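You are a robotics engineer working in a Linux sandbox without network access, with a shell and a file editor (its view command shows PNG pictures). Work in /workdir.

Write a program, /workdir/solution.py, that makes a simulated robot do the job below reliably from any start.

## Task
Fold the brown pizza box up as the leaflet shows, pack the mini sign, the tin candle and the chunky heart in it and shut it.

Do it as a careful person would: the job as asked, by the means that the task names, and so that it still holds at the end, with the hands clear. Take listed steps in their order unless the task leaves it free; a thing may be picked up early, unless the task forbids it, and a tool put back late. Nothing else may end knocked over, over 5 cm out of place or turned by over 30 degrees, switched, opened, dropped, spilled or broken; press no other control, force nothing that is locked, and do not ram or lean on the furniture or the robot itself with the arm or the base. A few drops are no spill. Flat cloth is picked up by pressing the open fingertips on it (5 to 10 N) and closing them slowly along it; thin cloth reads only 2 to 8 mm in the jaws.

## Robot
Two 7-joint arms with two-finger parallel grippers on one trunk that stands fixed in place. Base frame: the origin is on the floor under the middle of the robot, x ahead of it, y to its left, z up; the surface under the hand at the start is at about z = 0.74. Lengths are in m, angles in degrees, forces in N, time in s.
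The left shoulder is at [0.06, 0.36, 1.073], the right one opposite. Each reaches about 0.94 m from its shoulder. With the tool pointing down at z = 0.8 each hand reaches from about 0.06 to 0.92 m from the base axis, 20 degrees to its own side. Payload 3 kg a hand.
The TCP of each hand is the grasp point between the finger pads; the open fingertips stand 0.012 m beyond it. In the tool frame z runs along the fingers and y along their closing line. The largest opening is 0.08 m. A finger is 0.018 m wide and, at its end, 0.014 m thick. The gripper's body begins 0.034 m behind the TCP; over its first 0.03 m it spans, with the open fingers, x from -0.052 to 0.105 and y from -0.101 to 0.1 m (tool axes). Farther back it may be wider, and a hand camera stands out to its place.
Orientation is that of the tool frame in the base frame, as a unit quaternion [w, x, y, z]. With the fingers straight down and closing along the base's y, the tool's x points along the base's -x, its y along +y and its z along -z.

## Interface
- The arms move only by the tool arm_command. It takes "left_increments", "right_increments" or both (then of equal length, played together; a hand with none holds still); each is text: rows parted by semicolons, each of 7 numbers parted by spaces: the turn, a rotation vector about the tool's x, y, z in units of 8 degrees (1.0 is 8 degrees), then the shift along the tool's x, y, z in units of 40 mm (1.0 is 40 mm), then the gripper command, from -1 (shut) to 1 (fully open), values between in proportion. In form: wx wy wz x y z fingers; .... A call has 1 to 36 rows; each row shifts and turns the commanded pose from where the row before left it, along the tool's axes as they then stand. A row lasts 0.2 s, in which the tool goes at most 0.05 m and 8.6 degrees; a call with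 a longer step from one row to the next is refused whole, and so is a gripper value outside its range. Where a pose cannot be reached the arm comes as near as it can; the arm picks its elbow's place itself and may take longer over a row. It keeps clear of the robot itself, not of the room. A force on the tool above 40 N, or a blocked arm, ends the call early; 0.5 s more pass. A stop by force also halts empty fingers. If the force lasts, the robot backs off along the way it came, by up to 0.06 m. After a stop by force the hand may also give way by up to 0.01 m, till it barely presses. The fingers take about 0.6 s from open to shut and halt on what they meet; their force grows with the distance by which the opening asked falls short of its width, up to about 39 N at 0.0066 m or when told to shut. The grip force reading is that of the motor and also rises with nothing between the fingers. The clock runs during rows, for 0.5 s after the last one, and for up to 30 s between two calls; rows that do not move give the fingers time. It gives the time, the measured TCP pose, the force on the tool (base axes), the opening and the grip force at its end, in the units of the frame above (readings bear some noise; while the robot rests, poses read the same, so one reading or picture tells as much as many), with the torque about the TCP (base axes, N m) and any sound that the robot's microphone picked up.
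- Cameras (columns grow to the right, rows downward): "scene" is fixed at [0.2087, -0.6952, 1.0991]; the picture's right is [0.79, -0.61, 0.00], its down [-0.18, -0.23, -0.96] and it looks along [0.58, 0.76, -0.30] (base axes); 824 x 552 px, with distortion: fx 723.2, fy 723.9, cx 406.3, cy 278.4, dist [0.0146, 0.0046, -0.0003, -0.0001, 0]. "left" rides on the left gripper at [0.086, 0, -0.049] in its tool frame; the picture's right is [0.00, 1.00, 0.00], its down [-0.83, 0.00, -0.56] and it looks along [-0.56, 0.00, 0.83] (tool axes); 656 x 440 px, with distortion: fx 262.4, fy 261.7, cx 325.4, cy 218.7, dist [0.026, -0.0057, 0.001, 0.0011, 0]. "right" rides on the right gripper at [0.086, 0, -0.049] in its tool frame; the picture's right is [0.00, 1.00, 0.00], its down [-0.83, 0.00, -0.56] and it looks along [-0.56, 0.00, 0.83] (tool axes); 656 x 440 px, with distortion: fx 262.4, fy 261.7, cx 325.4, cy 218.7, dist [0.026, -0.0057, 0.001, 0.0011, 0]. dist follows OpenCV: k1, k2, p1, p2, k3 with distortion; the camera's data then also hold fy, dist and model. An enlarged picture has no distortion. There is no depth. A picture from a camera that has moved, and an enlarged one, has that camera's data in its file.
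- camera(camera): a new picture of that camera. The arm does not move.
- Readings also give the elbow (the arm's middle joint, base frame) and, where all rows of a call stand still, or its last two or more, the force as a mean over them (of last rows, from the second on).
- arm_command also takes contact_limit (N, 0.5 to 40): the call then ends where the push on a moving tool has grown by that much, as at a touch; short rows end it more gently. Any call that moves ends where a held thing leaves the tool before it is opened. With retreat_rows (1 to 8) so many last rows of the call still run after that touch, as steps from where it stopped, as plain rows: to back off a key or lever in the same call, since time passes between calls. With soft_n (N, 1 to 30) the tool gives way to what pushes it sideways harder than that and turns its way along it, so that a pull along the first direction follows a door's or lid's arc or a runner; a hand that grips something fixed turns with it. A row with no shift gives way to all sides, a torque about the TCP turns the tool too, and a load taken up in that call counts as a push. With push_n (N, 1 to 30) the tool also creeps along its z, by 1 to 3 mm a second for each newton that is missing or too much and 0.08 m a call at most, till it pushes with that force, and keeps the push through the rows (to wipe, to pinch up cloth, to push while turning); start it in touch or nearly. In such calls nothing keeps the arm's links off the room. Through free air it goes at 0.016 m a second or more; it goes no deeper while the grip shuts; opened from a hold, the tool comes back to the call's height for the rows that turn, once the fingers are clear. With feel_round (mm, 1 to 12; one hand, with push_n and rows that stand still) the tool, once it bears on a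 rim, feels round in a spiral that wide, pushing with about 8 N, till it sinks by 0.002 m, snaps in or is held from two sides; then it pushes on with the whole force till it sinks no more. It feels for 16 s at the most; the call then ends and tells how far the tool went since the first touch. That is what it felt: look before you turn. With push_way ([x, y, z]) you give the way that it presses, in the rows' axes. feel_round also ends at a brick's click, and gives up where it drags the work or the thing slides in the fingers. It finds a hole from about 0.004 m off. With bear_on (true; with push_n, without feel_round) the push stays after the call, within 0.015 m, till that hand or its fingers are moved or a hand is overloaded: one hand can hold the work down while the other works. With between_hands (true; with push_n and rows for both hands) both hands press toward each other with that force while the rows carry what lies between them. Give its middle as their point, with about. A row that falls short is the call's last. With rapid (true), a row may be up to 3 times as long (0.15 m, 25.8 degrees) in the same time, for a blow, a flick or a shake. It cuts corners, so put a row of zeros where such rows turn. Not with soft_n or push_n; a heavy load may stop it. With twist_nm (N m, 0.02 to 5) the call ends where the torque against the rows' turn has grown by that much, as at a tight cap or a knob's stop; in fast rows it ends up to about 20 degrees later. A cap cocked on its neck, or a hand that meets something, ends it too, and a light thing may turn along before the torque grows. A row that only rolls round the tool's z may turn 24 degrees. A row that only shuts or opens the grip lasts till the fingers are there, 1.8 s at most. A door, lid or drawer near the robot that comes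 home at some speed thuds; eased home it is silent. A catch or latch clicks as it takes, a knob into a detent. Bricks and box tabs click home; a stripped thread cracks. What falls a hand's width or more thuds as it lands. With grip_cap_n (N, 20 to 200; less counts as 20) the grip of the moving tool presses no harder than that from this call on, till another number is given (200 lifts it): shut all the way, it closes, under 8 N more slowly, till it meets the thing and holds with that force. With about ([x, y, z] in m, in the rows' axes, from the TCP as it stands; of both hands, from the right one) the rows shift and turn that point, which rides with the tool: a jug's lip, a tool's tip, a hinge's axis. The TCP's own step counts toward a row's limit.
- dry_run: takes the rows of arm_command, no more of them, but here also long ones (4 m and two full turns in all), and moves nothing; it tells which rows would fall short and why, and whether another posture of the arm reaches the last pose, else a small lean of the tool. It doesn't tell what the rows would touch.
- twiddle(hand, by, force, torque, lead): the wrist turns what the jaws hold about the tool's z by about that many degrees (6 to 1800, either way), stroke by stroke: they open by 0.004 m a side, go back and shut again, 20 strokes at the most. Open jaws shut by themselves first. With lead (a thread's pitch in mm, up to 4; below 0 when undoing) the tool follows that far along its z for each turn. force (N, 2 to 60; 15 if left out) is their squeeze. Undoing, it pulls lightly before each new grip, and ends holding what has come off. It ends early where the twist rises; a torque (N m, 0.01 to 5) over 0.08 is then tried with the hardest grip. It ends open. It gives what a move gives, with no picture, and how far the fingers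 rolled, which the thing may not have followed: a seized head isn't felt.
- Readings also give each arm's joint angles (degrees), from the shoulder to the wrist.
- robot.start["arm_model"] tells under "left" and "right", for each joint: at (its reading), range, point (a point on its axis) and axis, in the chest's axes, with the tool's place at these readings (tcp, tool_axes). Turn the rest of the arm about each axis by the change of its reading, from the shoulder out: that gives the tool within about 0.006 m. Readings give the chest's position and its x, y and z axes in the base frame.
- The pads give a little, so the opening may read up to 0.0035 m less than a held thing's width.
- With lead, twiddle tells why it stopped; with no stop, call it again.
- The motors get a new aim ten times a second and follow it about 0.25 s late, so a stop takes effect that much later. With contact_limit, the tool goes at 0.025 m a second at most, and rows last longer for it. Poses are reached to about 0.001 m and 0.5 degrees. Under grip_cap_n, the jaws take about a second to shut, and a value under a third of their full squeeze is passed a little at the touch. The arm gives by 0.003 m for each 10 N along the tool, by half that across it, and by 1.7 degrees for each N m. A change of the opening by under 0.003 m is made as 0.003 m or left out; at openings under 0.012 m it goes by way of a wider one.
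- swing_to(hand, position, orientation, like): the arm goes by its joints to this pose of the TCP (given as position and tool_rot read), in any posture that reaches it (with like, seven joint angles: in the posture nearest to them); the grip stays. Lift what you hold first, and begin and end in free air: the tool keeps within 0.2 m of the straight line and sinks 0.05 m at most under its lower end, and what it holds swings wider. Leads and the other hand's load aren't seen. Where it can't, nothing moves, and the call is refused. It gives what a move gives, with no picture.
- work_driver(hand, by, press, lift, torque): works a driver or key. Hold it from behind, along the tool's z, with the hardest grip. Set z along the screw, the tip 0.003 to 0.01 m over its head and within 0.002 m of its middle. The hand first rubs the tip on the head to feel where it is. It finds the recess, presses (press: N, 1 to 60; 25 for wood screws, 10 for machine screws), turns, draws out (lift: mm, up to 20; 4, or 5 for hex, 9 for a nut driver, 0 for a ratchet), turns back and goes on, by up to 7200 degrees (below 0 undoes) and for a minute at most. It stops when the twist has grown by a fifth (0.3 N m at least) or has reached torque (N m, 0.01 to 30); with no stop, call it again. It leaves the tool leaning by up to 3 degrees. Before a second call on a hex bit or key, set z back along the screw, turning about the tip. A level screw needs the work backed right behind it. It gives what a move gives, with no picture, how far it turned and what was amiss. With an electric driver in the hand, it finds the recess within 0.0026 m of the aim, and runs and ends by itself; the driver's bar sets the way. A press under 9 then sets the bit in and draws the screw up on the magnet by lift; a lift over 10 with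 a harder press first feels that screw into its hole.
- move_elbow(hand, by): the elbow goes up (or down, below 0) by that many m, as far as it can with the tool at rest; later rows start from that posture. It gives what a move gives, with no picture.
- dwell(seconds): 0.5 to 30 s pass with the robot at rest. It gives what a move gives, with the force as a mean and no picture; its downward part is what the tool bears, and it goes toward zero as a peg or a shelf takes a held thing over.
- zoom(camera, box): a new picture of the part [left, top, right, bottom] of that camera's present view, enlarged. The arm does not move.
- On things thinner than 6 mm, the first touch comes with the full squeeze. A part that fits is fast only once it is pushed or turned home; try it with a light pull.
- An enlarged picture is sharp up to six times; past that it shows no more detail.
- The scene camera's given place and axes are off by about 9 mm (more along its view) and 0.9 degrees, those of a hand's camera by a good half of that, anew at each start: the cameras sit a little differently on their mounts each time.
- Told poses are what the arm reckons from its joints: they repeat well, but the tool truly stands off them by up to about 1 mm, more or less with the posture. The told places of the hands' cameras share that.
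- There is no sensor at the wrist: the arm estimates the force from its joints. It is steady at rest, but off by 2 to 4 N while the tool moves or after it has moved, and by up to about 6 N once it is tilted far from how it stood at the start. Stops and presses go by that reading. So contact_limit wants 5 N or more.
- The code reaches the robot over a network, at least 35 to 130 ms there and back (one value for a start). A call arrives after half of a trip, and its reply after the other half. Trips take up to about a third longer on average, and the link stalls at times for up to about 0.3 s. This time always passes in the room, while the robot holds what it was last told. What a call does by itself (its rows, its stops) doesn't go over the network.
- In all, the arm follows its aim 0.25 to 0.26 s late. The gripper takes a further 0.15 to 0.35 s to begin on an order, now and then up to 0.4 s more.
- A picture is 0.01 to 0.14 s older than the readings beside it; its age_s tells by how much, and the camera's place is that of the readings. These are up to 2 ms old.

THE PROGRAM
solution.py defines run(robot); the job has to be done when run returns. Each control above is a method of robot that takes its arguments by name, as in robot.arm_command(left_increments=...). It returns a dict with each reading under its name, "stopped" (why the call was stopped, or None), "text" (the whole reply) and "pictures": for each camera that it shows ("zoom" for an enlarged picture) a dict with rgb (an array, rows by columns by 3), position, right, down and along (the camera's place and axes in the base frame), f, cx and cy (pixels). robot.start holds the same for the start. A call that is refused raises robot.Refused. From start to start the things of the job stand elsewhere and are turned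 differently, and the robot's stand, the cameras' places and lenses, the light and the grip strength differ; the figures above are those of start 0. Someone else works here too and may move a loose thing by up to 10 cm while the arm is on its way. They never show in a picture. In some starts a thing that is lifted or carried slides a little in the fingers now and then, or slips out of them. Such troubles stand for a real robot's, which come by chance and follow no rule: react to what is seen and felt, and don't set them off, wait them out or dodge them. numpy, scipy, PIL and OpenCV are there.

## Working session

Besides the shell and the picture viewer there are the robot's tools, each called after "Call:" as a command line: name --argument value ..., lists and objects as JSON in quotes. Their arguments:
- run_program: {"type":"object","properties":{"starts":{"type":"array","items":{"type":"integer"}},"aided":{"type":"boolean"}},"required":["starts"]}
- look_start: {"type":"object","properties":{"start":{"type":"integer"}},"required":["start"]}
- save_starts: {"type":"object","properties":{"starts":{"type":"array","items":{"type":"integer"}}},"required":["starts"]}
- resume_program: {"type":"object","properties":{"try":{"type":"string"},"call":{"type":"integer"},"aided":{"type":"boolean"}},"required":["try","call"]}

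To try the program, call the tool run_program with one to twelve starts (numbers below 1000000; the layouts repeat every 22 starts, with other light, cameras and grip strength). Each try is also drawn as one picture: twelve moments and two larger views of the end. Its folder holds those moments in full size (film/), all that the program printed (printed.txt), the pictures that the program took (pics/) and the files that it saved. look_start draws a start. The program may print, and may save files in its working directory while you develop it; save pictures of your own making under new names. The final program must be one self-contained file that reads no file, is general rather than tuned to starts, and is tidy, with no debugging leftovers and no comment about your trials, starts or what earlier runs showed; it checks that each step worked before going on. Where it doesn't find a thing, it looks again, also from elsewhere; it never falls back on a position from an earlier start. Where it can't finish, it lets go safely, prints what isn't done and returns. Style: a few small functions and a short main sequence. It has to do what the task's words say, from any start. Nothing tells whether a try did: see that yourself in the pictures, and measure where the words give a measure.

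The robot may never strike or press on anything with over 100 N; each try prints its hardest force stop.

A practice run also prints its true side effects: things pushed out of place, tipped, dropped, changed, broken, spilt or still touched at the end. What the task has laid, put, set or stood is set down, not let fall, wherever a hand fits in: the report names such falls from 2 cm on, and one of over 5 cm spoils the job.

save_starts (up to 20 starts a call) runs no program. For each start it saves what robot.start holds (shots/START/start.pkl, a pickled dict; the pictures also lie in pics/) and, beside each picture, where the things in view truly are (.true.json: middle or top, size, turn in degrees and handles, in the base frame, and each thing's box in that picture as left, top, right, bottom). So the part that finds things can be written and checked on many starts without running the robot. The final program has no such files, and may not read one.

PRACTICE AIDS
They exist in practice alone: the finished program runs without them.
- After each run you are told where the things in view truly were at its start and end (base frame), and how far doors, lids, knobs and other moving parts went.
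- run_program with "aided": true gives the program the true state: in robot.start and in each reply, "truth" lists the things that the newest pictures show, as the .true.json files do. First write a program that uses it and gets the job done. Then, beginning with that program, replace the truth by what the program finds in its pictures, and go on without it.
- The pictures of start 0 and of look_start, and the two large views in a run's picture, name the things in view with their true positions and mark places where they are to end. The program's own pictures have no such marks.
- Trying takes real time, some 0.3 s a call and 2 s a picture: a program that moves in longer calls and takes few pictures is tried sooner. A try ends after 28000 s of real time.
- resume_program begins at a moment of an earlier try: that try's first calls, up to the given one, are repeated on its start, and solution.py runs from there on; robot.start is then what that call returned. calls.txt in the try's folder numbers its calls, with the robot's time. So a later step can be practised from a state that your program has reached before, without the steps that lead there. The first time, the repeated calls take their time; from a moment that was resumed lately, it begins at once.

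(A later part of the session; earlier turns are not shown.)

View /tmp/a.png

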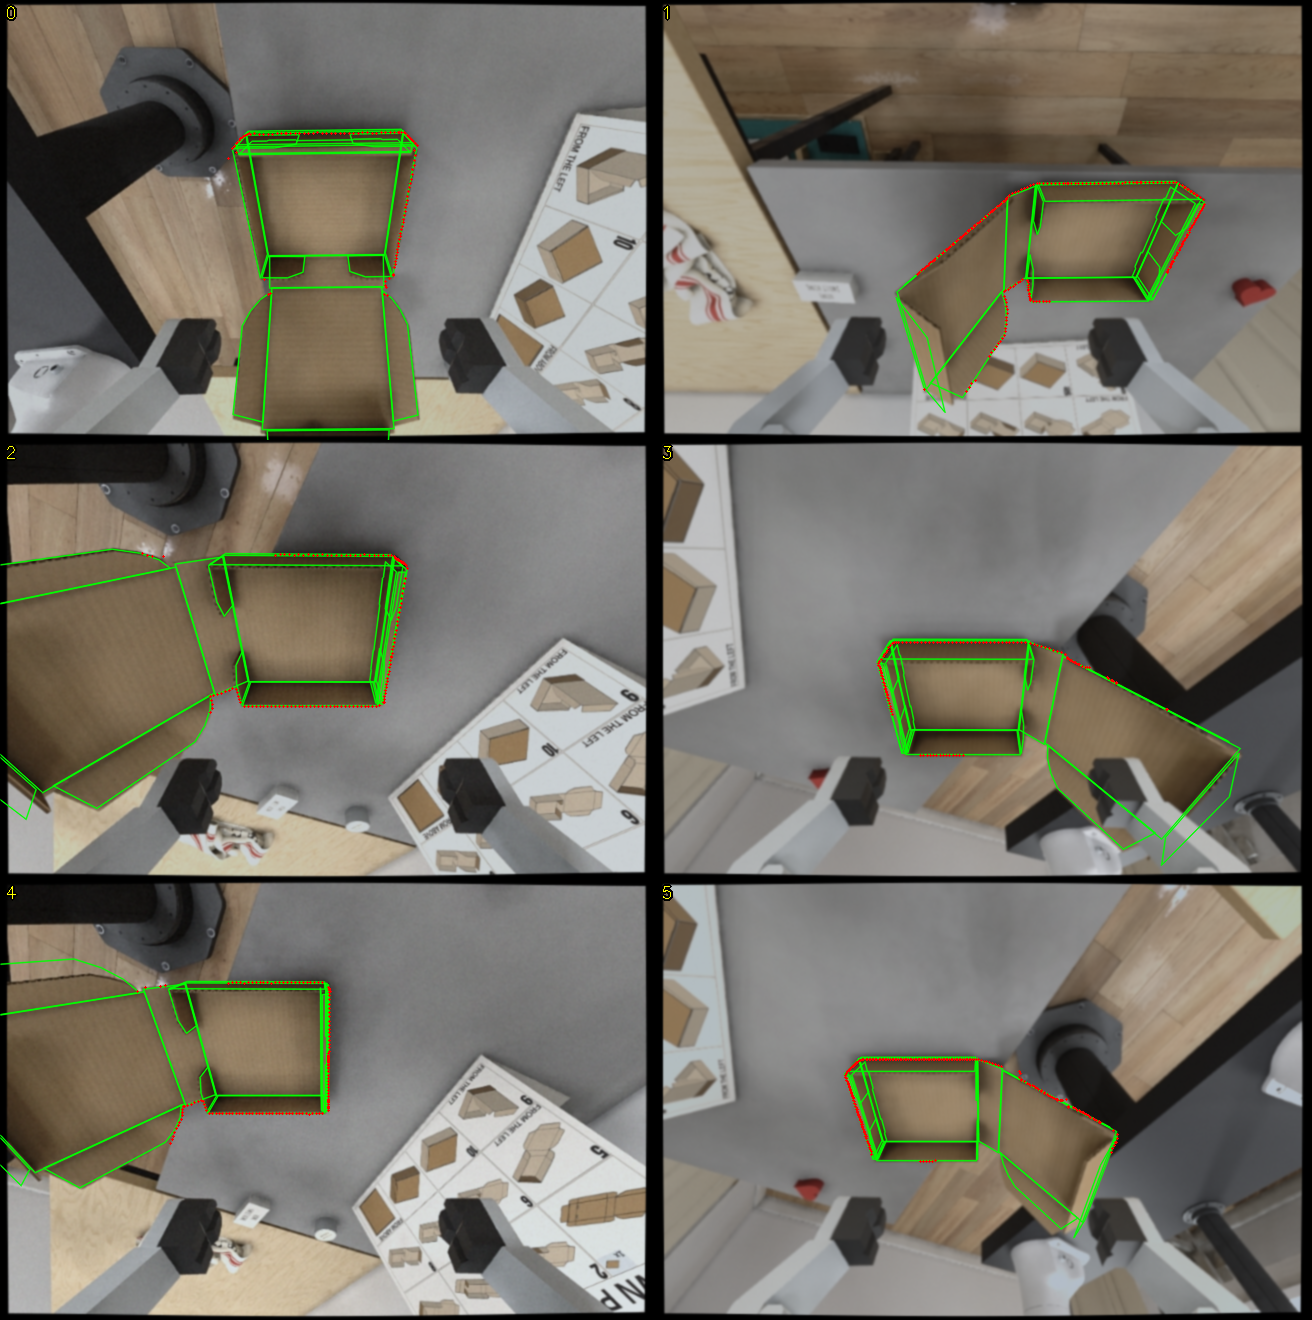

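```bash
cd /workdir; wc -l dev/*.py; cat dev/build; cat dev/a_base.py
```

```text
   267 dev/a_base.py
   233 dev/b_vis.py
     6 dev/c1.py
     7 dev/c2.py
    26 dev/c3.py
    14 dev/c4.py
    28 dev/c5.py
    19 dev/c6.py
    22 dev/c7.py
    17 dev/c8.py
   291 dev/c_job.py
   317 dev/d_steps.py
    22 dev/dbg.py
    94 dev/e_main.py
    80 dev/kin.py
    14 dev/layouts.py
   106 dev/lib0.py
    97 dev/lib1.py
   191 dev/lib2.py
    27 dev/mock.py
    18 dev/mont.py
    25 dev/o1.py
    20 dev/off.py
    22 dev/off2.py
    50 dev/opt.py
    10 dev/ortho.py
    19 dev/s2.py
     7 dev/s3.py
    31 dev/scan.py
   319 dev/steps.py
   319 dev/steps_080.py
    20 dev/t1.py
    26 dev/t2.py
    22 dev/t3.py
    22 dev/t4.py
    12 dev/t5.py
    21 dev/t6.py
    16 dev/t7.py
    21 dev/t8.py
    19 dev/top.py
   222 dev/vis.py
    66 dev/world.py
   110 dev/z_dbg.py
  3295 total
#!/bin/sh
# build            -> final solution;  build dbg -> with logging;  build res TRY CALL <<code -> resume helper
cd /workdir/dev
cat a_base.py b_vis.py c_job.py d_steps.py e_main.py > ../solution.py
[ -n "$1" ] && cat z_dbg.py >> ../solution.py
if [ "$1" = res ]; then
python3 - "$2" "$3" >> ../solution.py <<'P'
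import sys,base64
print("STATE = pickle.loads(__import__('base64').b64decode(%r))" % base64.b64encode(open('/workdir/runs/%s/state_%s.pkl'%(sys.argv[1],sys.argv[2]),'rb').read()))
print("def run(robot):\n    job = restore(robot, STATE); D['n'] = %s\n    try: go(job)\n    except (Unfinished, Stopped) as e: print('Not done', e)" % sys.argv[2])
P
cat >> ../solution.py
fi
[ "$1" = add ] && cat >> ../solution.py
python3 -c "exec(open('/workdir/solution.py').read())"
"""Fold the pizza box, pack the sign, the candle and the heart in it, and shut it.

Lengths are in mm and angles in degrees. The box's frame lies on the table under the middle of its
base, with x toward the far side wall and y toward the front wall.
"""
from contextlib import suppress

import cv2
import numpy as np
from numpy.linalg import norm
from scipy.optimize import least_squares
from scipy.spatial import cKDTree
from scipy.spatial.transform import Rotation

TOP = 740.0
STILL = (None, None, None)


class Stopped(Exception):
    """A move did not go as planned; the step may be tried again."""


class Unfinished(Exception):
    """The job cannot be carried on."""


# ------------------------------------------------------------------ geometry

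def vec(*a):
    return np.array(a, float)


def sin(a):
    return np.sin(np.radians(a))


def cos(a):
    return np.cos(np.radians(a))


def turn(x, y, z):
    return Rotation.from_rotvec(np.radians([x, y, z])).as_matrix()


def attitude(heading, lean_x=0, lean_y=0):
    """The tool pointing down, its camera toward `heading`, its wrist leaning toward +x and +y."""
    return turn(-lean_y, lean_x, 0) @ turn(0, 0, heading) @ turn(180, 0, 0)


class Frame:
    """A level frame on the table."""

    def __init__(self, x, y, yaw):
        self.o, self.yaw, self.R = vec(x, y, TOP), yaw, turn(0, 0, yaw)

    def at(self, x, y, z=0):
        return self.o + self.R @ vec(x, y, z)

    def local(self, p):
        return (p - self.o) @ self.R

    def sub(self, x, y, yaw):
        return Frame(*self.at(x, y)[:2], self.yaw + yaw)

    def toward(self, other, share):
        return Frame(*(self.o + share * (other.o - self.o))[:2], self.yaw + share * (other.yaw - self.yaw))

    def tool(self, x, y, z, heading, lean=(0, 0), width=80, point=(0, 0, 12)):
        """The hand's pose (position, attitude, opening) that puts `point` of the tool at x, y, z."""
        R = self.R @ attitude(heading, *lean)
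        return self.at(x, y, z) - R @ vec(*point), R, width


ROOM = Frame(0, 0, 0)


def rect(x0, x1, y0, y1):
    return [(x0, y0), (x1, y0), (x1, y1), (x0, y1)]


def mirrored(*half):
    return [*half, *[(-x, y) for x, y in half[::-1]]]


def side_panels(name, s):
    def flip(*outline):
        return [(x * s, y) for x, y in outline]
    side = name + ' side'
    return {side: ('base', (86.6 * s, 0), (s, 0), flip(*rect(86.6, 134.6, -88.2, 88.2))),
            name + ' front ear': (side, (0, 88.2), (0, 1), flip((90, 88.2), (133, 88.2), (133, 127.5), (122.5, 147), (90, 147))),
            name + ' back ear': (side, (0, -88.2), (0, -1), flip((90, -88.2), (133, -88.2), (133, -123), (122.5, -143), (90, -143))),
            name + ' wing': ('lid', (82 * s, 0), (s, 0), flip((82, -305), (122.3, -290), (122.3, -192), (112.5, -173), (99, -157), (82, -145)))}


# The blank's panels: the parent, a point of the crease, the way outward from it, and the outline when flat.
PANELS = {'base': (None, None, None, rect(-86.6, 86.6, -91.5, 91.5)),
          'front wall': ('base', (0, 91.5), (0, 1), rect(-85, 85, 91.5, 139.7)),
          'wall top': ('front wall', (0, 139.7), (0, 1), rect(-83.5, 83.5, 139.7, 146.4)),
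          'inner wall': ('wall top', (0, 146.4), (0, 1), mirrored((83.5, 146.4), (81.5, 191.5), (65, 191.5), (63, 194.5), (33, 194.5), (31, 191.5))),
          'back wall': ('base', (0, -91.5), (0, -1), rect(-85, 85, -139.7, -91.5)),
          'lid': ('back wall', (0, -139.7), (0, -1), rect(-82, 82, -312.5, -139.7)),
          'flap': ('lid', (0, -312.5), (0, -1), mirrored((76, -312.5), (65.5, -351.7))),
          **side_panels('far', 1), **side_panels('near', -1)}


def folded(name, angles):
    """The turn and shift that take a panel from the flat blank to its place at these crease angles."""
    parent, point, out, _ = PANELS[name]
    if parent is None:
        return np.eye(3), np.zeros(3)
    R, o = turn(*(angles.get(name, 0) * vec(out[1], -out[0], 0))), vec(*point, 1.5)
    Rp, tp = folded(parent, angles)
    return Rp @ R, Rp @ (o - R @ o) + tp


def carried(name, angles, x, y):
    """Where a point of a panel's outer face comes to be."""
    R, t = folded(name, angles)
    return R @ vec(x, y, 0) + t


class Box(Frame):
    """Where the box is, and how far its creases are bent."""

    def __init__(self, x, y, yaw, angles=()):
        super().__init__(x, y, yaw)
        self.angles = dict(angles)

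    def bent(self, angles):
        return Box(*self.o[:2], self.yaw, {**self.angles, **angles})

    def panel(self, name, points):
        R, t = folded(name, self.angles)
        return (points @ R.T + t) @ self.R.T + self.o

    def outlines(self):
        return [self.panel(name, np.c_[outline, np.zeros(len(outline))]) for name, (*_, outline) in PANELS.items()]

    def faces(self):
        """Each panel's outline as it is seen from above: on its inner face when flat, on its outer face when upright."""
        for name, (*_, outline) in PANELS.items():
            yield name, np.c_[outline, np.full(len(outline), np.clip(4 * folded(name, self.angles)[0][2, 2], 0, 3))]


def along_outline(outline, step):
    """Points all round a polygon, and the side that each lies on."""
    sides = np.roll(outline, -1, 0) - outline
    counts = np.maximum(norm(sides, axis=1) // step, 1).astype(int)
    points = [corner + side * (np.arange(n)[:, None] + 0.5) / n for corner, side, n in zip(outline, sides, counts)]
    return np.concatenate(points), np.repeat(sides, counts, 0)


# ------------------------------------------------------------------ moving

class Hand:
    """One arm. It keeps track of the commanded pose (p, R, w), which the rows are relative to."""

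    def __init__(self, robot, name):
        self.robot, self.name, self.side = robot, name, 1 if name == 'left' else -1
        self.shoulder, self.mount = vec(60, 360 * self.side, 1073), np.zeros(7)
        self.reply, self.way_out, self.other = robot.start, np.zeros(3), None
        self.w = self.width
        self.sync()

    def read(self, key):
        return np.array(self.reply[self.name + '_' + key])

    @property
    def width(self):
        return float(self.read('width')) * 1000

    def pose(self):
        return self.read('position') * 1000, Rotation.from_quat(self.read('tool_rot')[[1, 2, 3, 0]]).as_matrix()

    def point(self, x=0, y=0, z=12):
        p, R = self.pose()
        return p + R @ vec(x, y, z)

    def sync(self):
        (self.p, self.R), self.crept = self.pose(), False

    def angles(self, R):
        """The heading, as the wrist's range has it, and the lean of an attitude."""
        up = -R[:, 2]
        lean = np.degrees(up[:2] / np.sinc(np.arccos(np.clip(up[2], -1, 1)) / np.pi))
        x = turn(lean[1], -lean[0], 0) @ R[:, 0]
        low = -70 * self.side
        return vec((np.degrees(np.arctan2(x[1], x[0])) - low) % 360 + low, *lean)

    def path(self, way, step=40, swing=7.5):
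        """One pose for each row on the way through the given ones, in which None keeps a part as it is."""
        poses = [(self.p, self.R, self.w)]
        for goal in way:
            p, R, w = (old if new is None else new for old, new in zip(poses[-1], goal))
            p0, a0, a = poses[-1][0], self.angles(poses[-1][1]), self.angles(R)
            n = max(1, int(np.ceil(max(norm(p - p0) / step, norm(a - a0) / swing) - 1e-6)))
            poses += [(p0 + t * (p - p0), attitude(*(a0 + t * (a - a0))), w) for t in np.arange(1, n + 1) / n]
        return poses[1:]

    def rows(self, poses):
        rows = []
        for p, R, w in poses:
            spin = np.degrees(Rotation.from_matrix(self.R.T @ R).as_rotvec())
            rows.append(' '.join('%.5f' % v for v in (*spin / 8, *(p - self.p) @ self.R / 40, np.clip(w / 40 - 1, -1, 1))))
            self.p, self.R, self.w = p, R, w
        return ';'.join(rows)

    def go(self, *way, step=40, swing=7.5, push=None, **options):
        if push is not None:
            options.update(push_n=float(norm(push)), push_way=list(push @ self.R / norm(push)))
        return play({self: self.path(way, step, swing)}, **options)

    def can(self, *way):
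        """Whether the arm could go through these poses."""
        state = self.p, self.R, self.w
        rows = self.rows(self.path(way, 150, 30))
        self.p, self.R, self.w = state
        try:
            return self.name + ' hand would fall short' not in self.robot.dry_run(**{self.name + '_increments': rows})
        except self.robot.Refused:
            return False

    def shift(self, d, w=None, **options):
        return self.go((self.p + d, None, w), **options)

    def jaws(self, w):
        self.go((None, None, w), *[STILL] * 4)

    def press(self, force, **options):
        self.go(*[STILL] * 4, push=vec(0, 0, -force), **options)

    def touch(self, depth=9):
        """Sink slowly until the fingers meet something."""
        if not self.shift(vec(0, 0, -depth), step=0.5, contact_limit=6):
            raise Stopped('nothing was felt under the %s hand' % self.name)

    def enter(self, pose, height=70, aside=60):
        """Come to the pose from above and from the hand's own side."""
        p, R, w = pose
        z = max(p[2] + 15, TOP + height)
        self.go((vec(*self.p[:2], max(self.p[2], z)), None, None), (vec(p[0], p[1] + aside * self.side, z), R, w), (vec(*p[:2], z), R, w), pose)

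    def leave(self, d, w=None):
        """Go clear of what the hand bears on."""
        self.go((self.p + d, None, w), STILL, step=25)
        self.sync()


def play(paths, **options):
    """Send hands along their paths, together. True if a touch that was asked for ended the move."""
    count, first = max(map(len, paths.values())), next(iter(paths))
    for i in range(0, count, 36):
        rows = {hand.name + '_increments': hand.rows((path + path[-1:] * count)[i:min(i + 36, count)]) for hand, path in paths.items()}
        first.reply = first.other.reply = reply = first.robot.arm_command(**rows, **options)
        trouble = reply['stopped']
        for hand in paths:
            hand.crept = hand.crept or 'push_n' in options
            if not hand.crept and norm(hand.pose()[0] - hand.p) > 6 + norm(hand.read('wrist_force')):
                trouble = trouble or 'the %s hand fell short' % hand.name
        if trouble:
            for hand in (first, first.other):
                if hand in paths or not hand.crept:
                    hand.sync()
            if reply['stopped'] and 'contact_limit' in options:
                return True
            raise Stopped(trouble)
    return False
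```

```bash
cd /workdir; cat dev/b_vis.py
```

```text
# ------------------------------------------------------------------ seeing

XS, YS = np.arange(330, 1150, 4.0), np.arange(-680, 640, 4.0)


class View:
    """A hand camera's picture, its colours measured against the table's grey.

    `mount` holds the camera's errors: a turn, a shift, and by how many pixels colours bleed."""

    def __init__(self, picture, mount):
        self.mount = mount
        self.eye, self.axes = vec(*picture['position']) * 1000, np.array([picture[k] for k in ('right', 'down', 'along')])
        self.f, self.c = vec(picture['f'], picture['fy']), vec(picture['cx'], picture['cy'])
        K = vec([self.f[0], 0, self.c[0]], [0, self.f[1], self.c[1]], [0, 0, 1])
        rgb = cv2.GaussianBlur(cv2.undistort(picture['rgb'], K, vec(*picture['dist'])).astype(np.float32) + 1, (0, 0), 0.8)
        sample = self.plan(rgb, np.arange(540, 920, 4), np.arange(-440, 400, 4), 0).reshape(-1, 3)
        sample = sample[sample.min(1) > 50] if (sample.min(1) > 50).any() else rgb.reshape(-1, 3)
        warmth = sample[:, 0] / sample[:, 2]
        self.rgb = rgb / np.median(sample[warmth < np.percentile(warmth, 10) + 0.1], 0)
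        red, green, blue = np.moveaxis(self.rgb, 2, 0)
        self.light, self.warmth = self.rgb.mean(2), red - blue
        self.red = np.clip((red - 1.6 * green) / 0.25, 0, 1)
        self.brown = np.clip(self.warmth / self.light / 0.15 - 0.7, 0, 1) * (red < 1.8 * green)
        self.white = np.clip((self.light - 1.05) / 0.2, 0, 1) * np.clip(2 - self.warmth / self.light / 0.09, 0, 1)
        self.coloured = np.maximum(self.white, self.brown)

    def pixel(self, P):
        q = (P - self.eye) @ self.axes.T @ turn(*self.mount[:3]) + self.mount[3:6]
        return q[..., :2] / np.maximum(q[..., 2:], 1) * self.f + self.c

    def ground(self, uv):
        """Where the rays through these pixels meet the table's plane."""
        back = turn(*self.mount[:3]).T @ self.axes
        eye = self.eye - self.mount[3:6] @ back
        ray = np.concatenate([(uv - self.c) / self.f, np.ones_like(uv[..., :1])], -1) @ back
        return eye + ray * (TOP - eye[2]) / np.minimum(ray[..., 2:], -0.01)

    @staticmethod
    def read(image, uv):
        """The image at these pixels; NaN at its rim and where the open fingers are."""
        values = cv2.remap(image.astype(np.float32), uv.astype(np.float32), None, cv2.INTER_LINEAR)
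        u, v = abs(uv[..., 0] / image.shape[1] - 0.5), uv[..., 1] / image.shape[0]
        values[(u > 0.475) | (v < 0.03) | (v > np.where(u < 0.1, 0.9, 0.63))] = np.nan
        return values

    def plan(self, image, xs, ys, z):
        """The image as a map of the level z above the table."""
        return self.read(image, self.pixel(grid(xs, ys, [TOP + z])[:, :, 0]))

    def silhouette(self, box):
        return fill(self.light.shape, [self.pixel(box.panel(*face)) for face in box.faces()])


def grid(*axes):
    return np.stack(np.meshgrid(*axes, indexing='ij'), -1)


def fill(shape, polygons):
    mask = np.zeros(shape, np.float32)
    for polygon in polygons:
        cv2.fillPoly(mask, [np.round(np.clip(polygon, -2000, 2000) * 16).astype(np.int32)], 1, shift=4)
    return mask


def cells(points):
    """Row and column of these places in a map over XS and YS."""
    return (points[..., :2] - (XS[0], YS[0])) / (XS[1] - XS[0])


def covered(polygons, margin):
    """The map of what lies within `margin` of these polygons."""
    free = 1 - fill((len(XS), len(YS)), [cells(polygon)[:, ::-1] for polygon in polygons])
    return cv2.distanceTransform(free.astype(np.uint8), cv2.DIST_L2, 5) * (XS[1] - XS[0]) <= margin


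def common(views, colour, xs, ys, z):
    """How much of a colour all the views that see a place find there."""
    return np.nan_to_num(np.fmin.reduce([view.plan(getattr(view, colour), xs, ys, z) for view in views]))


def match(plan, xs, ys, shape, yaws, rim, shadow=()):
    """The frame in which a shape best matches a map, and how much it stands out from its rim (0 to 1).

    What the shape covers when shifted by `shadow` may look like it or not."""
    cell, best = xs[1] - xs[0], []
    half, width = int((norm(np.concatenate(shape), axis=1).max() + 3 * rim) / cell), int(rim / cell) * 2 + 1
    plan = np.pad(plan, half)
    for yaw in yaws:
        polygons = [polygon @ turn(0, 0, yaw)[:2, :2].T for polygon in shape]
        shadows = [polygon + t * vec(*shadow) for polygon in polygons for t in (0.3, 0.6, 1) if len(shadow)]
        inside, most = (fill((2 * half + 1,) * 2, [p[:, ::-1] / cell + half for p in some]) for some in (polygons, polygons + shadows))
        around = cv2.dilate(most, cv2.getStructuringElement(cv2.MORPH_ELLIPSE, (width, width))) - most
        _, score, _, (j, i) = cv2.minMaxLoc(cv2.matchTemplate(plan, inside / inside.sum() - around / around.sum(), cv2.TM_CCORR))
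        best.append((score, xs[i], ys[j], yaw))
    score, *pose = max(best)
    return Frame(*pose), score


class Table:
    """The top's edges: the first long straight lines out from the flat blank."""

    def __init__(self, views, box):
        maps = np.array([view.plan(view.rgb, XS, YS, 0) for view in views])
        maps[:, covered(box.outlines(), 12)] = np.nan
        middle = box.at(0, -80)
        self.near = self.edge(maps[:, :, abs(YS + 50) < 320], XS, middle[0], -1)
        sideways = maps[:, abs(XS - self.near - 150) < 135].swapaxes(1, 2)
        self.right, self.left = (self.edge(sideways, YS, middle[1] + 240 * way, way) for way in (-1, 1))

    @staticmethod
    def edge(maps, places, start, way):
        steps = norm(maps[:, 2:] - maps[:, :-2], axis=-1).swapaxes(0, 1).reshape(len(places) - 2, -1)
        lines = np.array([np.percentile(row[row > 0], 35) if (row > 0).sum() > 25 else 0 for row in steps])
        places = places[1:-1]
        first = places[((places - start) * way > 0) & (lines > 0.1)][::way][:1]
        if not len(first):
            raise Stopped("the table's edge was not seen")
        return np.average(places, weights=lines ** 2 * (abs(places - first - 3 * way) < 6))

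    def holds(self, P, margin=0):
        return (P[..., 0] > self.near + margin) & (P[..., 1] > self.right + margin) & (P[..., 1] < self.left - margin)


def find_leaflet(views, box, table):
    """Points all over the leaflet, which leans back from its lower edge."""
    where = table.holds(grid(XS, YS), 10) & (abs(XS - table.near - 400) < 130)[:, None] & ~covered(box.outlines(), 4)
    foot, score = match(common(views, 'coloured', XS, YS, 5) * where, XS, YS, [vec(*rect(0, 24, -210, 210))], range(-30, 31, 2), 28, (50, 0))
    if score < 0.4:
        raise Stopped('the leaflet was not seen')
    return np.array([foot.at(0.5 * z, y, z) for y in range(-210, 211, 12) for z in range(0, 270, 12)])


def find_box(views, angles):
    """Roughly where the box is, from the brown that is seen."""
    footprint = [outline[:, :2] for outline in Box(0, 0, 0, angles).outlines() if outline[:, 2].max() < TOP + 70]
    frame, _ = match(common(views, 'brown', XS, YS, 3), XS, YS, footprint, range(-180, 180, 3), 20)
    return Box(*frame.o[:2], frame.yaw, angles)


def guess_angles(views, box, table, creases):
    """Bend each crease so that the silhouette best covers what is brown on the table and spares what is not brown."""
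    uv = grid(*map(np.arange, views[0].light.shape))[..., ::-1].astype(float)
    evidence = [np.nan_to_num(view.read(view.brown * (1 + table.holds(view.ground(uv))) - 1, uv)) for view in views]
    for crease in creases:
        def support(angle):
            bent = box.bent({crease: angle})
            return sum((view.silhouette(bent) * e).sum() for view, e in zip(views, evidence)) - 4 * abs(angle - box.angles[crease])
        box = box.bent({crease: max([box.angles[crease], *range(0, 111, 10)], key=support)})
    return box


def edge_marks(view, box, reach):
    """Points on the box's silhouette, panel by panel, with where their edge is seen and the way across it."""
    mask, steps, marks = view.silhouette(box), np.arange(-reach - 2, reach + 2.1, 0.5), []
    for name, face in box.faces():
        points, sides = along_outline(face, 5)
        uv = view.pixel(box.panel(name, points))
        along = view.pixel(box.panel(name, points + 0.01 * sides)) - uv
        across = along[:, ::-1] * (1, -1) / (norm(along, axis=1, keepdims=True) + 1e-9)
        cover = view.read(mask, uv[:, None] + across[:, None] * vec(-4, -2, 2, 4)[:, None])
        across *= np.where(cover[:, :1] > 0.5, 1, -1)
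        warmth, brown = (view.read(image, uv[:, None] + across[:, None] * steps[:, None]) for image in (view.warmth, view.brown))
        fall = np.nan_to_num((warmth[:, :-8] - warmth[:, 8:]) * (brown[:, :-8] - brown[:, 8:] > 0.4))
        weights = np.fmax(-np.diff(warmth), 0) ** 2 * (abs(np.arange(len(steps) - 1) - fall.argmax(1)[:, None] - 3.5) < 5)
        seen = uv + across * (weights @ (steps[1:] - 0.25) / (weights.sum(1) + 1e-9))[:, None]
        keep = (abs(cover @ (1, 1, -1, -1)) == 2) & np.isfinite(warmth).all(1) & (fall.max(1) > 0.1)
        if keep.any():
            marks.append((view, name, points[keep], seen[keep], across[keep]))
    return marks


def fit_box(views, box, creases=(), mounts=()):
    """Fit the box's place, these creases and these camera mounts to the edges seen. None if the edges disagree."""
    x = start = vec(*box.o[:2], box.yaw, *[box.angles[crease] for crease in creases], *np.ravel(mounts))
    spread = vec(20, 20, 5, *[4] * len(creases), *[0.5, 0.5, 0.5, 5, 5, 7, 1] * len(mounts))

    def state(x):
        for mount, value in zip(mounts, x[3 + len(creases):].reshape(-1, 7)):
            mount[:] = value
        return Box(*x[:3], {**box.angles, **dict(zip(creases, x[3:]))})

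    def misses(x):
        now = state(x)
        return np.concatenate([[], *[((view.pixel(now.panel(name, points)) - seen) * across).sum(1) + view.mount[6]
                                     for view, name, points, seen, across in marks]])

    for reach in (14, 10, 6, 6):
        marks = [mark for view in views for mark in edge_marks(view, state(x), reach)]
        x = least_squares(lambda x: np.r_[np.arctan(misses(x) * 4 / reach) * reach / 4, (x - start) / spread], x, x_scale=spread, max_nfev=8).x
    agree = abs(misses(x)) < 2
    return state(x) if agree.sum() > max(70, 0.7 * len(agree)) else None


class Item:
    """A thing to pack. It is gripped across its own y axis, and looks the same when turned by `period`."""

    def __init__(self, name, colour, outline, height, width, period, spot):
        self.name, self.colour, self.outline, self.height = name, colour, np.array(outline), height
        self.width, self.period, self.spot, self.frame = width, period, spot, None

    def points(self, frame):
        rim = along_outline(self.outline, 8)[0]
        return np.array([frame.at(*p, z) for p in rim for z in (self.height - 12, self.height)])

    def find(self, views, table):
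        """Look for the item's top all over the table; True if it is clearly seen."""
        xs, ys = np.arange(table.near - 20, table.near + 530, 2.5), np.arange(table.right - 20, table.left + 20, 2.5)
        frame, score = match(common(views, self.colour, xs, ys, self.height), xs, ys, [self.outline], range(0, self.period, 6), 10)
        self.frame = frame if score > 0.68 else self.frame
        return score > 0.68

    def sight(self, view):
        """Place the item exactly from one close view, in which its flanks show too; True if it is clearly seen."""
        frame = self.frame
        for reach, cell in ((150, 2), (60, 0.7)):
            xs, ys = (np.arange(-reach, reach, cell) + frame.o[i] for i in (0, 1))
            yaws = range(0, self.period, 6) if cell > 1 else frame.yaw + np.arange(-6, 6.1, 1.5)
            flank = (view.eye - frame.o)[:2] * self.height / (view.eye[2] - TOP)
            frame, score = match(common([view], self.colour, xs, ys, self.height), xs, ys, [self.outline], yaws, 10, flank)
        self.frame = frame if score > 0.68 else self.frame
        return score > 0.68


def things_to_pack():
    """The items, each with its place in the box and the heading of the hand that sets it there."""
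    a = np.arange(0, 360, 10)
    heart = np.c_[28 * sin(a) ** 3, 1.76 * (2.5 + 13 * cos(a) - 5 * cos(2 * a) - 2 * cos(3 * a) - cos(4 * a))]
    return [Item('mini sign', 'white', rect(-45, 45, -25, 25), 22, 49.3, 180, (28, 24, 270)),
            Item('tin candle', 'white', 25.5 * np.c_[cos(a), sin(a)], 32, 52.7, 1, (-42, 25, 360)),
            Item('chunky heart', 'red', heart, 20, 48.8, 360, (-26, -47, 90))]
```

```bash
cd /workdir; cat dev/c_job.py
```

```text
# ------------------------------------------------------------------ keeping track

# Where the left and the right hand look from: x, y, height of the fingertips, heading.
OVER_TABLE = (((520, 200, 280, 180), (520, -240, 280, 180)), ((690, 340, 280, 90), (690, -390, 280, 270)))
OVER_BLANK = (((10, 150, 230, 90), (10, -300, 230, 270)),)
OVER_TRAY = (((0, 90, 240, 90), (-150, -160, 250, 180)),)
OVER_STATION = (((-70, 20, 240, 180), (170, -30, 240, 360)),)


class Job:
    """The hands, and what is known of the table and the things on it."""

    def __init__(self, robot):
        self.robot = robot
        self.hands = self.left, self.right = Hand(robot, 'left'), Hand(robot, 'right')
        self.left.other, self.right.other = self.right, self.left
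        self.items, self.packed = things_to_pack(), []
        self.box = self.table = self.leaflet = self.station = None
        self.stances = OVER_BLANK

    def view(self, hand):
        return View(self.robot.camera(camera=hand.name)['pictures'][hand.name], hand.mount)

    def views(self, frame, stances, aside=0):
        """Pictures from these stances; with `aside`, from so much higher and farther out."""
        views = []
        for pair in stances:
            ways = {}
            for hand, (x, y, z, heading) in zip(self.hands, pair):
                p, R, w = frame.tool(x, y + aside * hand.side, z + aside, heading)
                ways[hand] = hand.path([(vec(*hand.p[:2], max(p[2], hand.p[2])), None, None), (p, R, w)])
            with suppress(Stopped):
                play(ways)
            views += [self.view(hand) for hand in self.hands]
        return views

    def survey(self):
        """Find the blank, the table, the leaflet and the items, and learn how the cameras sit."""
        for aside in (0, 40, -40, 80):
            for hand in self.hands:
                hand.mount[:] = 0
            views = self.views(ROOM, OVER_TABLE, aside)
            self.box = fit_box(views, find_box(views, {}), mounts=[hand.mount for hand in self.hands])
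            with suppress(Stopped):
                if self.box:
                    self.table = Table(views, self.box)
                    self.leaflet = find_leaflet(views, self.box, self.table)
                    break
        else:
            raise Unfinished('the blank, the table and the leaflet were not all found')
        for item in self.items:
            item.find(views, self.table) or self.search(item)

    def search(self, item):
        for aside in (0, -70, 60, -120):
            views = self.views(ROOM, OVER_TABLE, aside if self.stances is OVER_BLANK else abs(aside))
            if any(item.find(some, self.table) for some in (views, *zip(views))):
                return
        raise Unfinished('the %s was not found' % item.name)

    def look(self, expected=()):
        """See where the box is now, and how far the creases that are expected to have changed are bent."""
        box = self.box.bent(dict(expected))
        for aside in (0, 70, 130):
            views = self.views(box, self.stances, aside)
            seen = self.measure(views, box, expected) or self.measure(views, find_box(views, box.angles), expected)
            if seen:
                self.box = seen
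                for item in self.items:
                    item in self.packed or item.find(views, self.table)
                return
        raise Unfinished('the box was not recognised')

    def measure(self, views, box, creases):
        box = guess_angles(views, box, self.table, creases)
        return fit_box(views, box, list(creases))

    def let_go(self):
        """Open what is gripped and take both hands off the work, the one that pushed first."""
        for hand in sorted(self.hands, key=lambda hand: -norm(hand.way_out)):
            with suppress(Stopped):
                if hand.w == 0 and hand.width > 1:
                    hand.jaws(min(80, hand.width + 20))
                if hand.way_out.any():
                    hand.leave(hand.way_out)
            with suppress(Stopped):
                hand.leave(vec(0, 0, max(0, TOP + 130 - hand.p[2])))
            hand.way_out = np.zeros(3)

    def stand_back(self, *hands):
        """Wait high up, each hand on its own side."""
        play({hand: hand.path([(vec(*hand.p[:2], max(hand.p[2], TOP + 260)), None, None),
                               ROOM.tool(self.table.near + 110, 30 + 400 * hand.side, 260, 180 - 90 * hand.side)]) for hand in hands})


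# ------------------------------------------------------------------ carrying

# Where the card and the hands come near the table during the folding, in the box's frame.
WORKROOM = [rect(-150, 150, -305, 190), rect(0, 185, 35, 115), rect(0, 172, -300, -240), rect(-95, 95, 0, 205),
            rect(-25, 25, 0, 285), rect(-150, 135, -392, 0), rect(-30, 70, -425, 0)]


class Grip:
    """How a hand holds an item: its heading in the item's frame, and its lean about and across the closing line."""

    def __init__(self, hand, item, heading, pitch=0, roll=0):
        self.hand, self.item, self.heading, self.pitch, self.roll = hand, item, heading, pitch, roll
        self.opening = item.width + 22

    def pose(self, frame, z=0, width=None):
        height = max(9, self.item.height - 19) + 0.3 * abs(self.roll)
        return frame.sub(0, 0, self.heading).tool(0, 0, z + height, 0, (-self.pitch, self.roll), self.opening if width is None else width)

    def clearance(self, frame, obstacles):
        """How far the hand stays off the obstacles; below zero if it is out of reach or would meet the table."""
        p, R, w = self.pose(frame)
        to_shoulder = (self.hand.shoulder - p) @ R + (0, 0, 210)
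        if np.hypot(norm(to_shoulder[:2]) - 88, to_shoulder[2]) > 708:
            return -1
        parts = [((-9, 9), (s * w / 2, s * (w / 2 + 15)), (-8, 12)) for s in (1, -1)]
        parts += [((-30, 30), (-100, 100), (-90, -34)), ((-52, 105), (-30, 30), (-100, -50)), ((-50, 50), (-50, 50), (-280, -100))]
        points = np.concatenate([grid(*[np.linspace(a, b, 2 + int(abs(b - a) / 18)) for a, b in part]).reshape(-1, 3) for part in parts]) @ R.T + p
        return obstacles.query(points)[0].min() if points[:, 2].min() > TOP + 2 else -1


def obstacles_to(job, item):
    card = np.concatenate([along_outline(outline, 8)[0] for outline in job.box.outlines()])
    others = [other.points(other.frame) for other in job.items if other is not item]
    return cKDTree(np.concatenate([job.leaflet, card[card[:, 2] > TOP + 8], *others]))


def way_to(job, hand, pose, z):
    """The way, at the height z, to above a pose, by a lane that is clear of both the leaflet and the lid."""
    (x, y, _), R, w = pose
    lane = job.table.near + 180
    return [(vec(*hand.p[:2], z), None, None), (vec(lane, hand.p[1], z), None, None), (vec(lane, y, z), R, w), (vec(x, y, z), R, w)]


def choose_grip(job, item):
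    """The plainest grip that is within reach and clear of other things."""
    obstacles, options = obstacles_to(job, item), []
    for hand in job.hands:
        for heading in range(0, 360, 15 if item.period == 1 else 180):
            for pitch, roll in grid((0, -8, 8, 16, 24, 32, 40, 46), (0, 5, -5, 10, -10)).reshape(-1, 2):
                grip = Grip(hand, item, heading, pitch, roll)
                room = grip.clearance(item.frame, obstacles)
                twist = abs(hand.angles(grip.pose(item.frame)[1])[0] - 180 + 60 * hand.side)
                if room > 0 and twist < 170:
                    options.append((3 * abs(pitch) + 6 * abs(roll) + 500 / min(room, 30) + twist / 20 + abs(item.frame.o[1] - hand.shoulder[1]) / 5, grip))
    for _, grip in sorted(options, key=lambda option: option[0])[:40]:
        pose = grip.pose(item.frame)
        if grip.hand.can(*way_to(job, grip.hand, pose, TOP + 260)[:3], (pose[0] - 100 * pose[1][:, 2], None, None), pose):
            return grip
    raise Unfinished('the %s is out of reach' % item.name)


def sight(job, grip, frame):
    """Look at the item from just behind the grip; True if it is seen."""
    p, R, _ = grip.pose(frame)
    grip.hand.go((p - 100 * R[:, 2], R, 80))
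    grip.item.frame = frame
    return grip.item.sight(job.view(grip.hand))


def pick(job, item):
    """Take hold of the item, which may not be where it was seen last. Gives the grip."""
    for _ in range(5):
        grip, known = choose_grip(job, item), item.frame
        hand = grip.hand
        job.stand_back(*[other for other in job.hands if other is not hand])
        hand.go(*way_to(job, hand, grip.pose(known), TOP + 260)[:3])
        if not sight(job, grip, known):
            job.search(item)
            continue
        turned = (item.frame.yaw - known.yaw + item.period / 2) % item.period - item.period / 2
        item.frame = Frame(*item.frame.o[:2], known.yaw + turned)
        if norm(item.frame.o - known.o) < 15 and abs(turned) < 12:
            p, R, w = grip.pose(item.frame)
            hand.go((p - 40 * R[:, 2], R, w))
            if not hand.go((p, R, w), step=5, contact_limit=10):
                hand.jaws(0)
                if abs(hand.width - item.width) < 4:
                    return grip
                hand.jaws(80)
            hand.go((p - 100 * R[:, 2], R, 80))
    raise Unfinished('the %s could not be gripped' % item.name)


def lower(job, grip, frame, level):
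    """Carry the item over what stands in its way and lower it until it touches. Gives how much too high that is."""
    hand, grip.roll = grip.hand, 0
    p, R, w = grip.pose(frame, level, 0)
    clear = 62 if job.box.angles else 42
    hand.go(*way_to(job, hand, (p, R, w), p[2] - level + clear), step=25, swing=6)
    if abs(hand.width - grip.item.width) > 8:
        raise Stopped('the %s has slipped' % grip.item.name)
    hand.go((p + vec(0, 0, 5), R, w), step=5, contact_limit=8) or hand.touch(12)
    return hand.pose()[0][2] - p[2]


def release(job, grip, frame, gap):
    hand = grip.hand
    hand.shift(vec(0, 0, 0.5))
    hand.jaws(hand.width + gap)
    hand.shift(-70 * hand.R[:, 2], step=20)
    sight(job, grip, frame) or job.search(grip.item)


def workroom(job):
    """The map of where no item may stand: round the folding station, and on the box's way there."""
    polygons = [np.array([job.station.at(*corner) for corner in polygon]) for polygon in WORKROOM]
    for share in np.linspace(0, 1, 25):
        frame = job.box.toward(job.station, share)
        polygons += Box(*frame.o[:2], frame.yaw, job.box.angles).outlines()
    return covered(polygons, 6)


def within(area, points):
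    return area[tuple(np.clip(cells(points).round().astype(int), 0, np.subtract(area.shape, 1)).T)].any()


def parking_place(job, grip):
    """The nearest place out of the way at which the item can be set down, and later taken with an upright hand."""
    item, hand, obstacles = grip.item, grip.hand, obstacles_to(job, grip.item)
    taken = cv2.dilate(workroom(job).astype(np.uint8), np.ones((5, 5))) > 0
    places = grid(XS[::3], YS[::3])
    places = places[job.table.holds(places, 30) & ~taken[::3, ::3] & (norm(places - hand.shoulder[:2], axis=-1) < 792)]
    options = [(norm(place - item.frame.o[:2]) + abs(by) / 2, *place, item.frame.yaw + by) for place in places for by in range(-180, 180, 30)]
    for least in (25, 12, 5):
        for _, *pose in sorted(options):
            frame = Frame(*pose)
            points = item.points(frame)
            if within(taken, points) or not job.table.holds(points, -3).all() or obstacles.query(points)[0].min() < least + 10:
                continue
            grips = Grip(hand, item, grip.heading, grip.pitch), Grip(hand, item, grip.heading)
            if all(g.clearance(frame, obstacles) > least for g in grips) and hand.can(*way_to(job, hand, grips[0].pose(frame), TOP + 70), grips[0].pose(frame)):
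                return frame
    return item.frame


def park(job, grip):
    frame = parking_place(job, grip)
    lower(job, grip, frame, 0)
    release(job, grip, frame, 20)


def carry(job, item, put):
    """Pick the item and put it somewhere. If that goes wrong, let go of it low and find it again."""
    try:
        put(job, pick(job, item))
    except Stopped:
        for hand in job.hands:
            if hand.w == 0 and hand.width > 10:
                with suppress(Stopped):
                    hand.touch(90)
        job.let_go()
        job.search(item)


def make_room(job):
    """Move the items that are in the way of the folding."""
    for _ in range(8):
        area = workroom(job)
        blocking = [item for item in job.items if within(area, item.points(item.frame))]
        if not blocking:
            return
        carry(job, min(blocking, key=lambda item: item.frame.o[0]), park)
    raise Unfinished('there is no room to fold the box')


def put_in_box(job, grip):
    """Set the item on its spot in the box. One that is held askew, or meets something, is set aside for a new grip."""
    item, (x, y, heading) = grip.item, grip.item.spot
    if grip.pitch:
        return park(job, grip)
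    frame = job.box.sub(x, y, heading - grip.heading)
    if lower(job, grip, frame, 3) > 9:
        return park(job, grip)
    release(job, grip, frame, 7)


def pack(job, item):
    for _ in range(6):
        carry(job, item, put_in_box)
        job.look()
        x, y, _ = job.box.local(item.points(item.frame)).T
        if abs(x).max() < 77 and -86 < y.min() and y.max() < 75:
            return job.packed.append(item)
    raise Unfinished('the %s is not in the box' % item.name)
```

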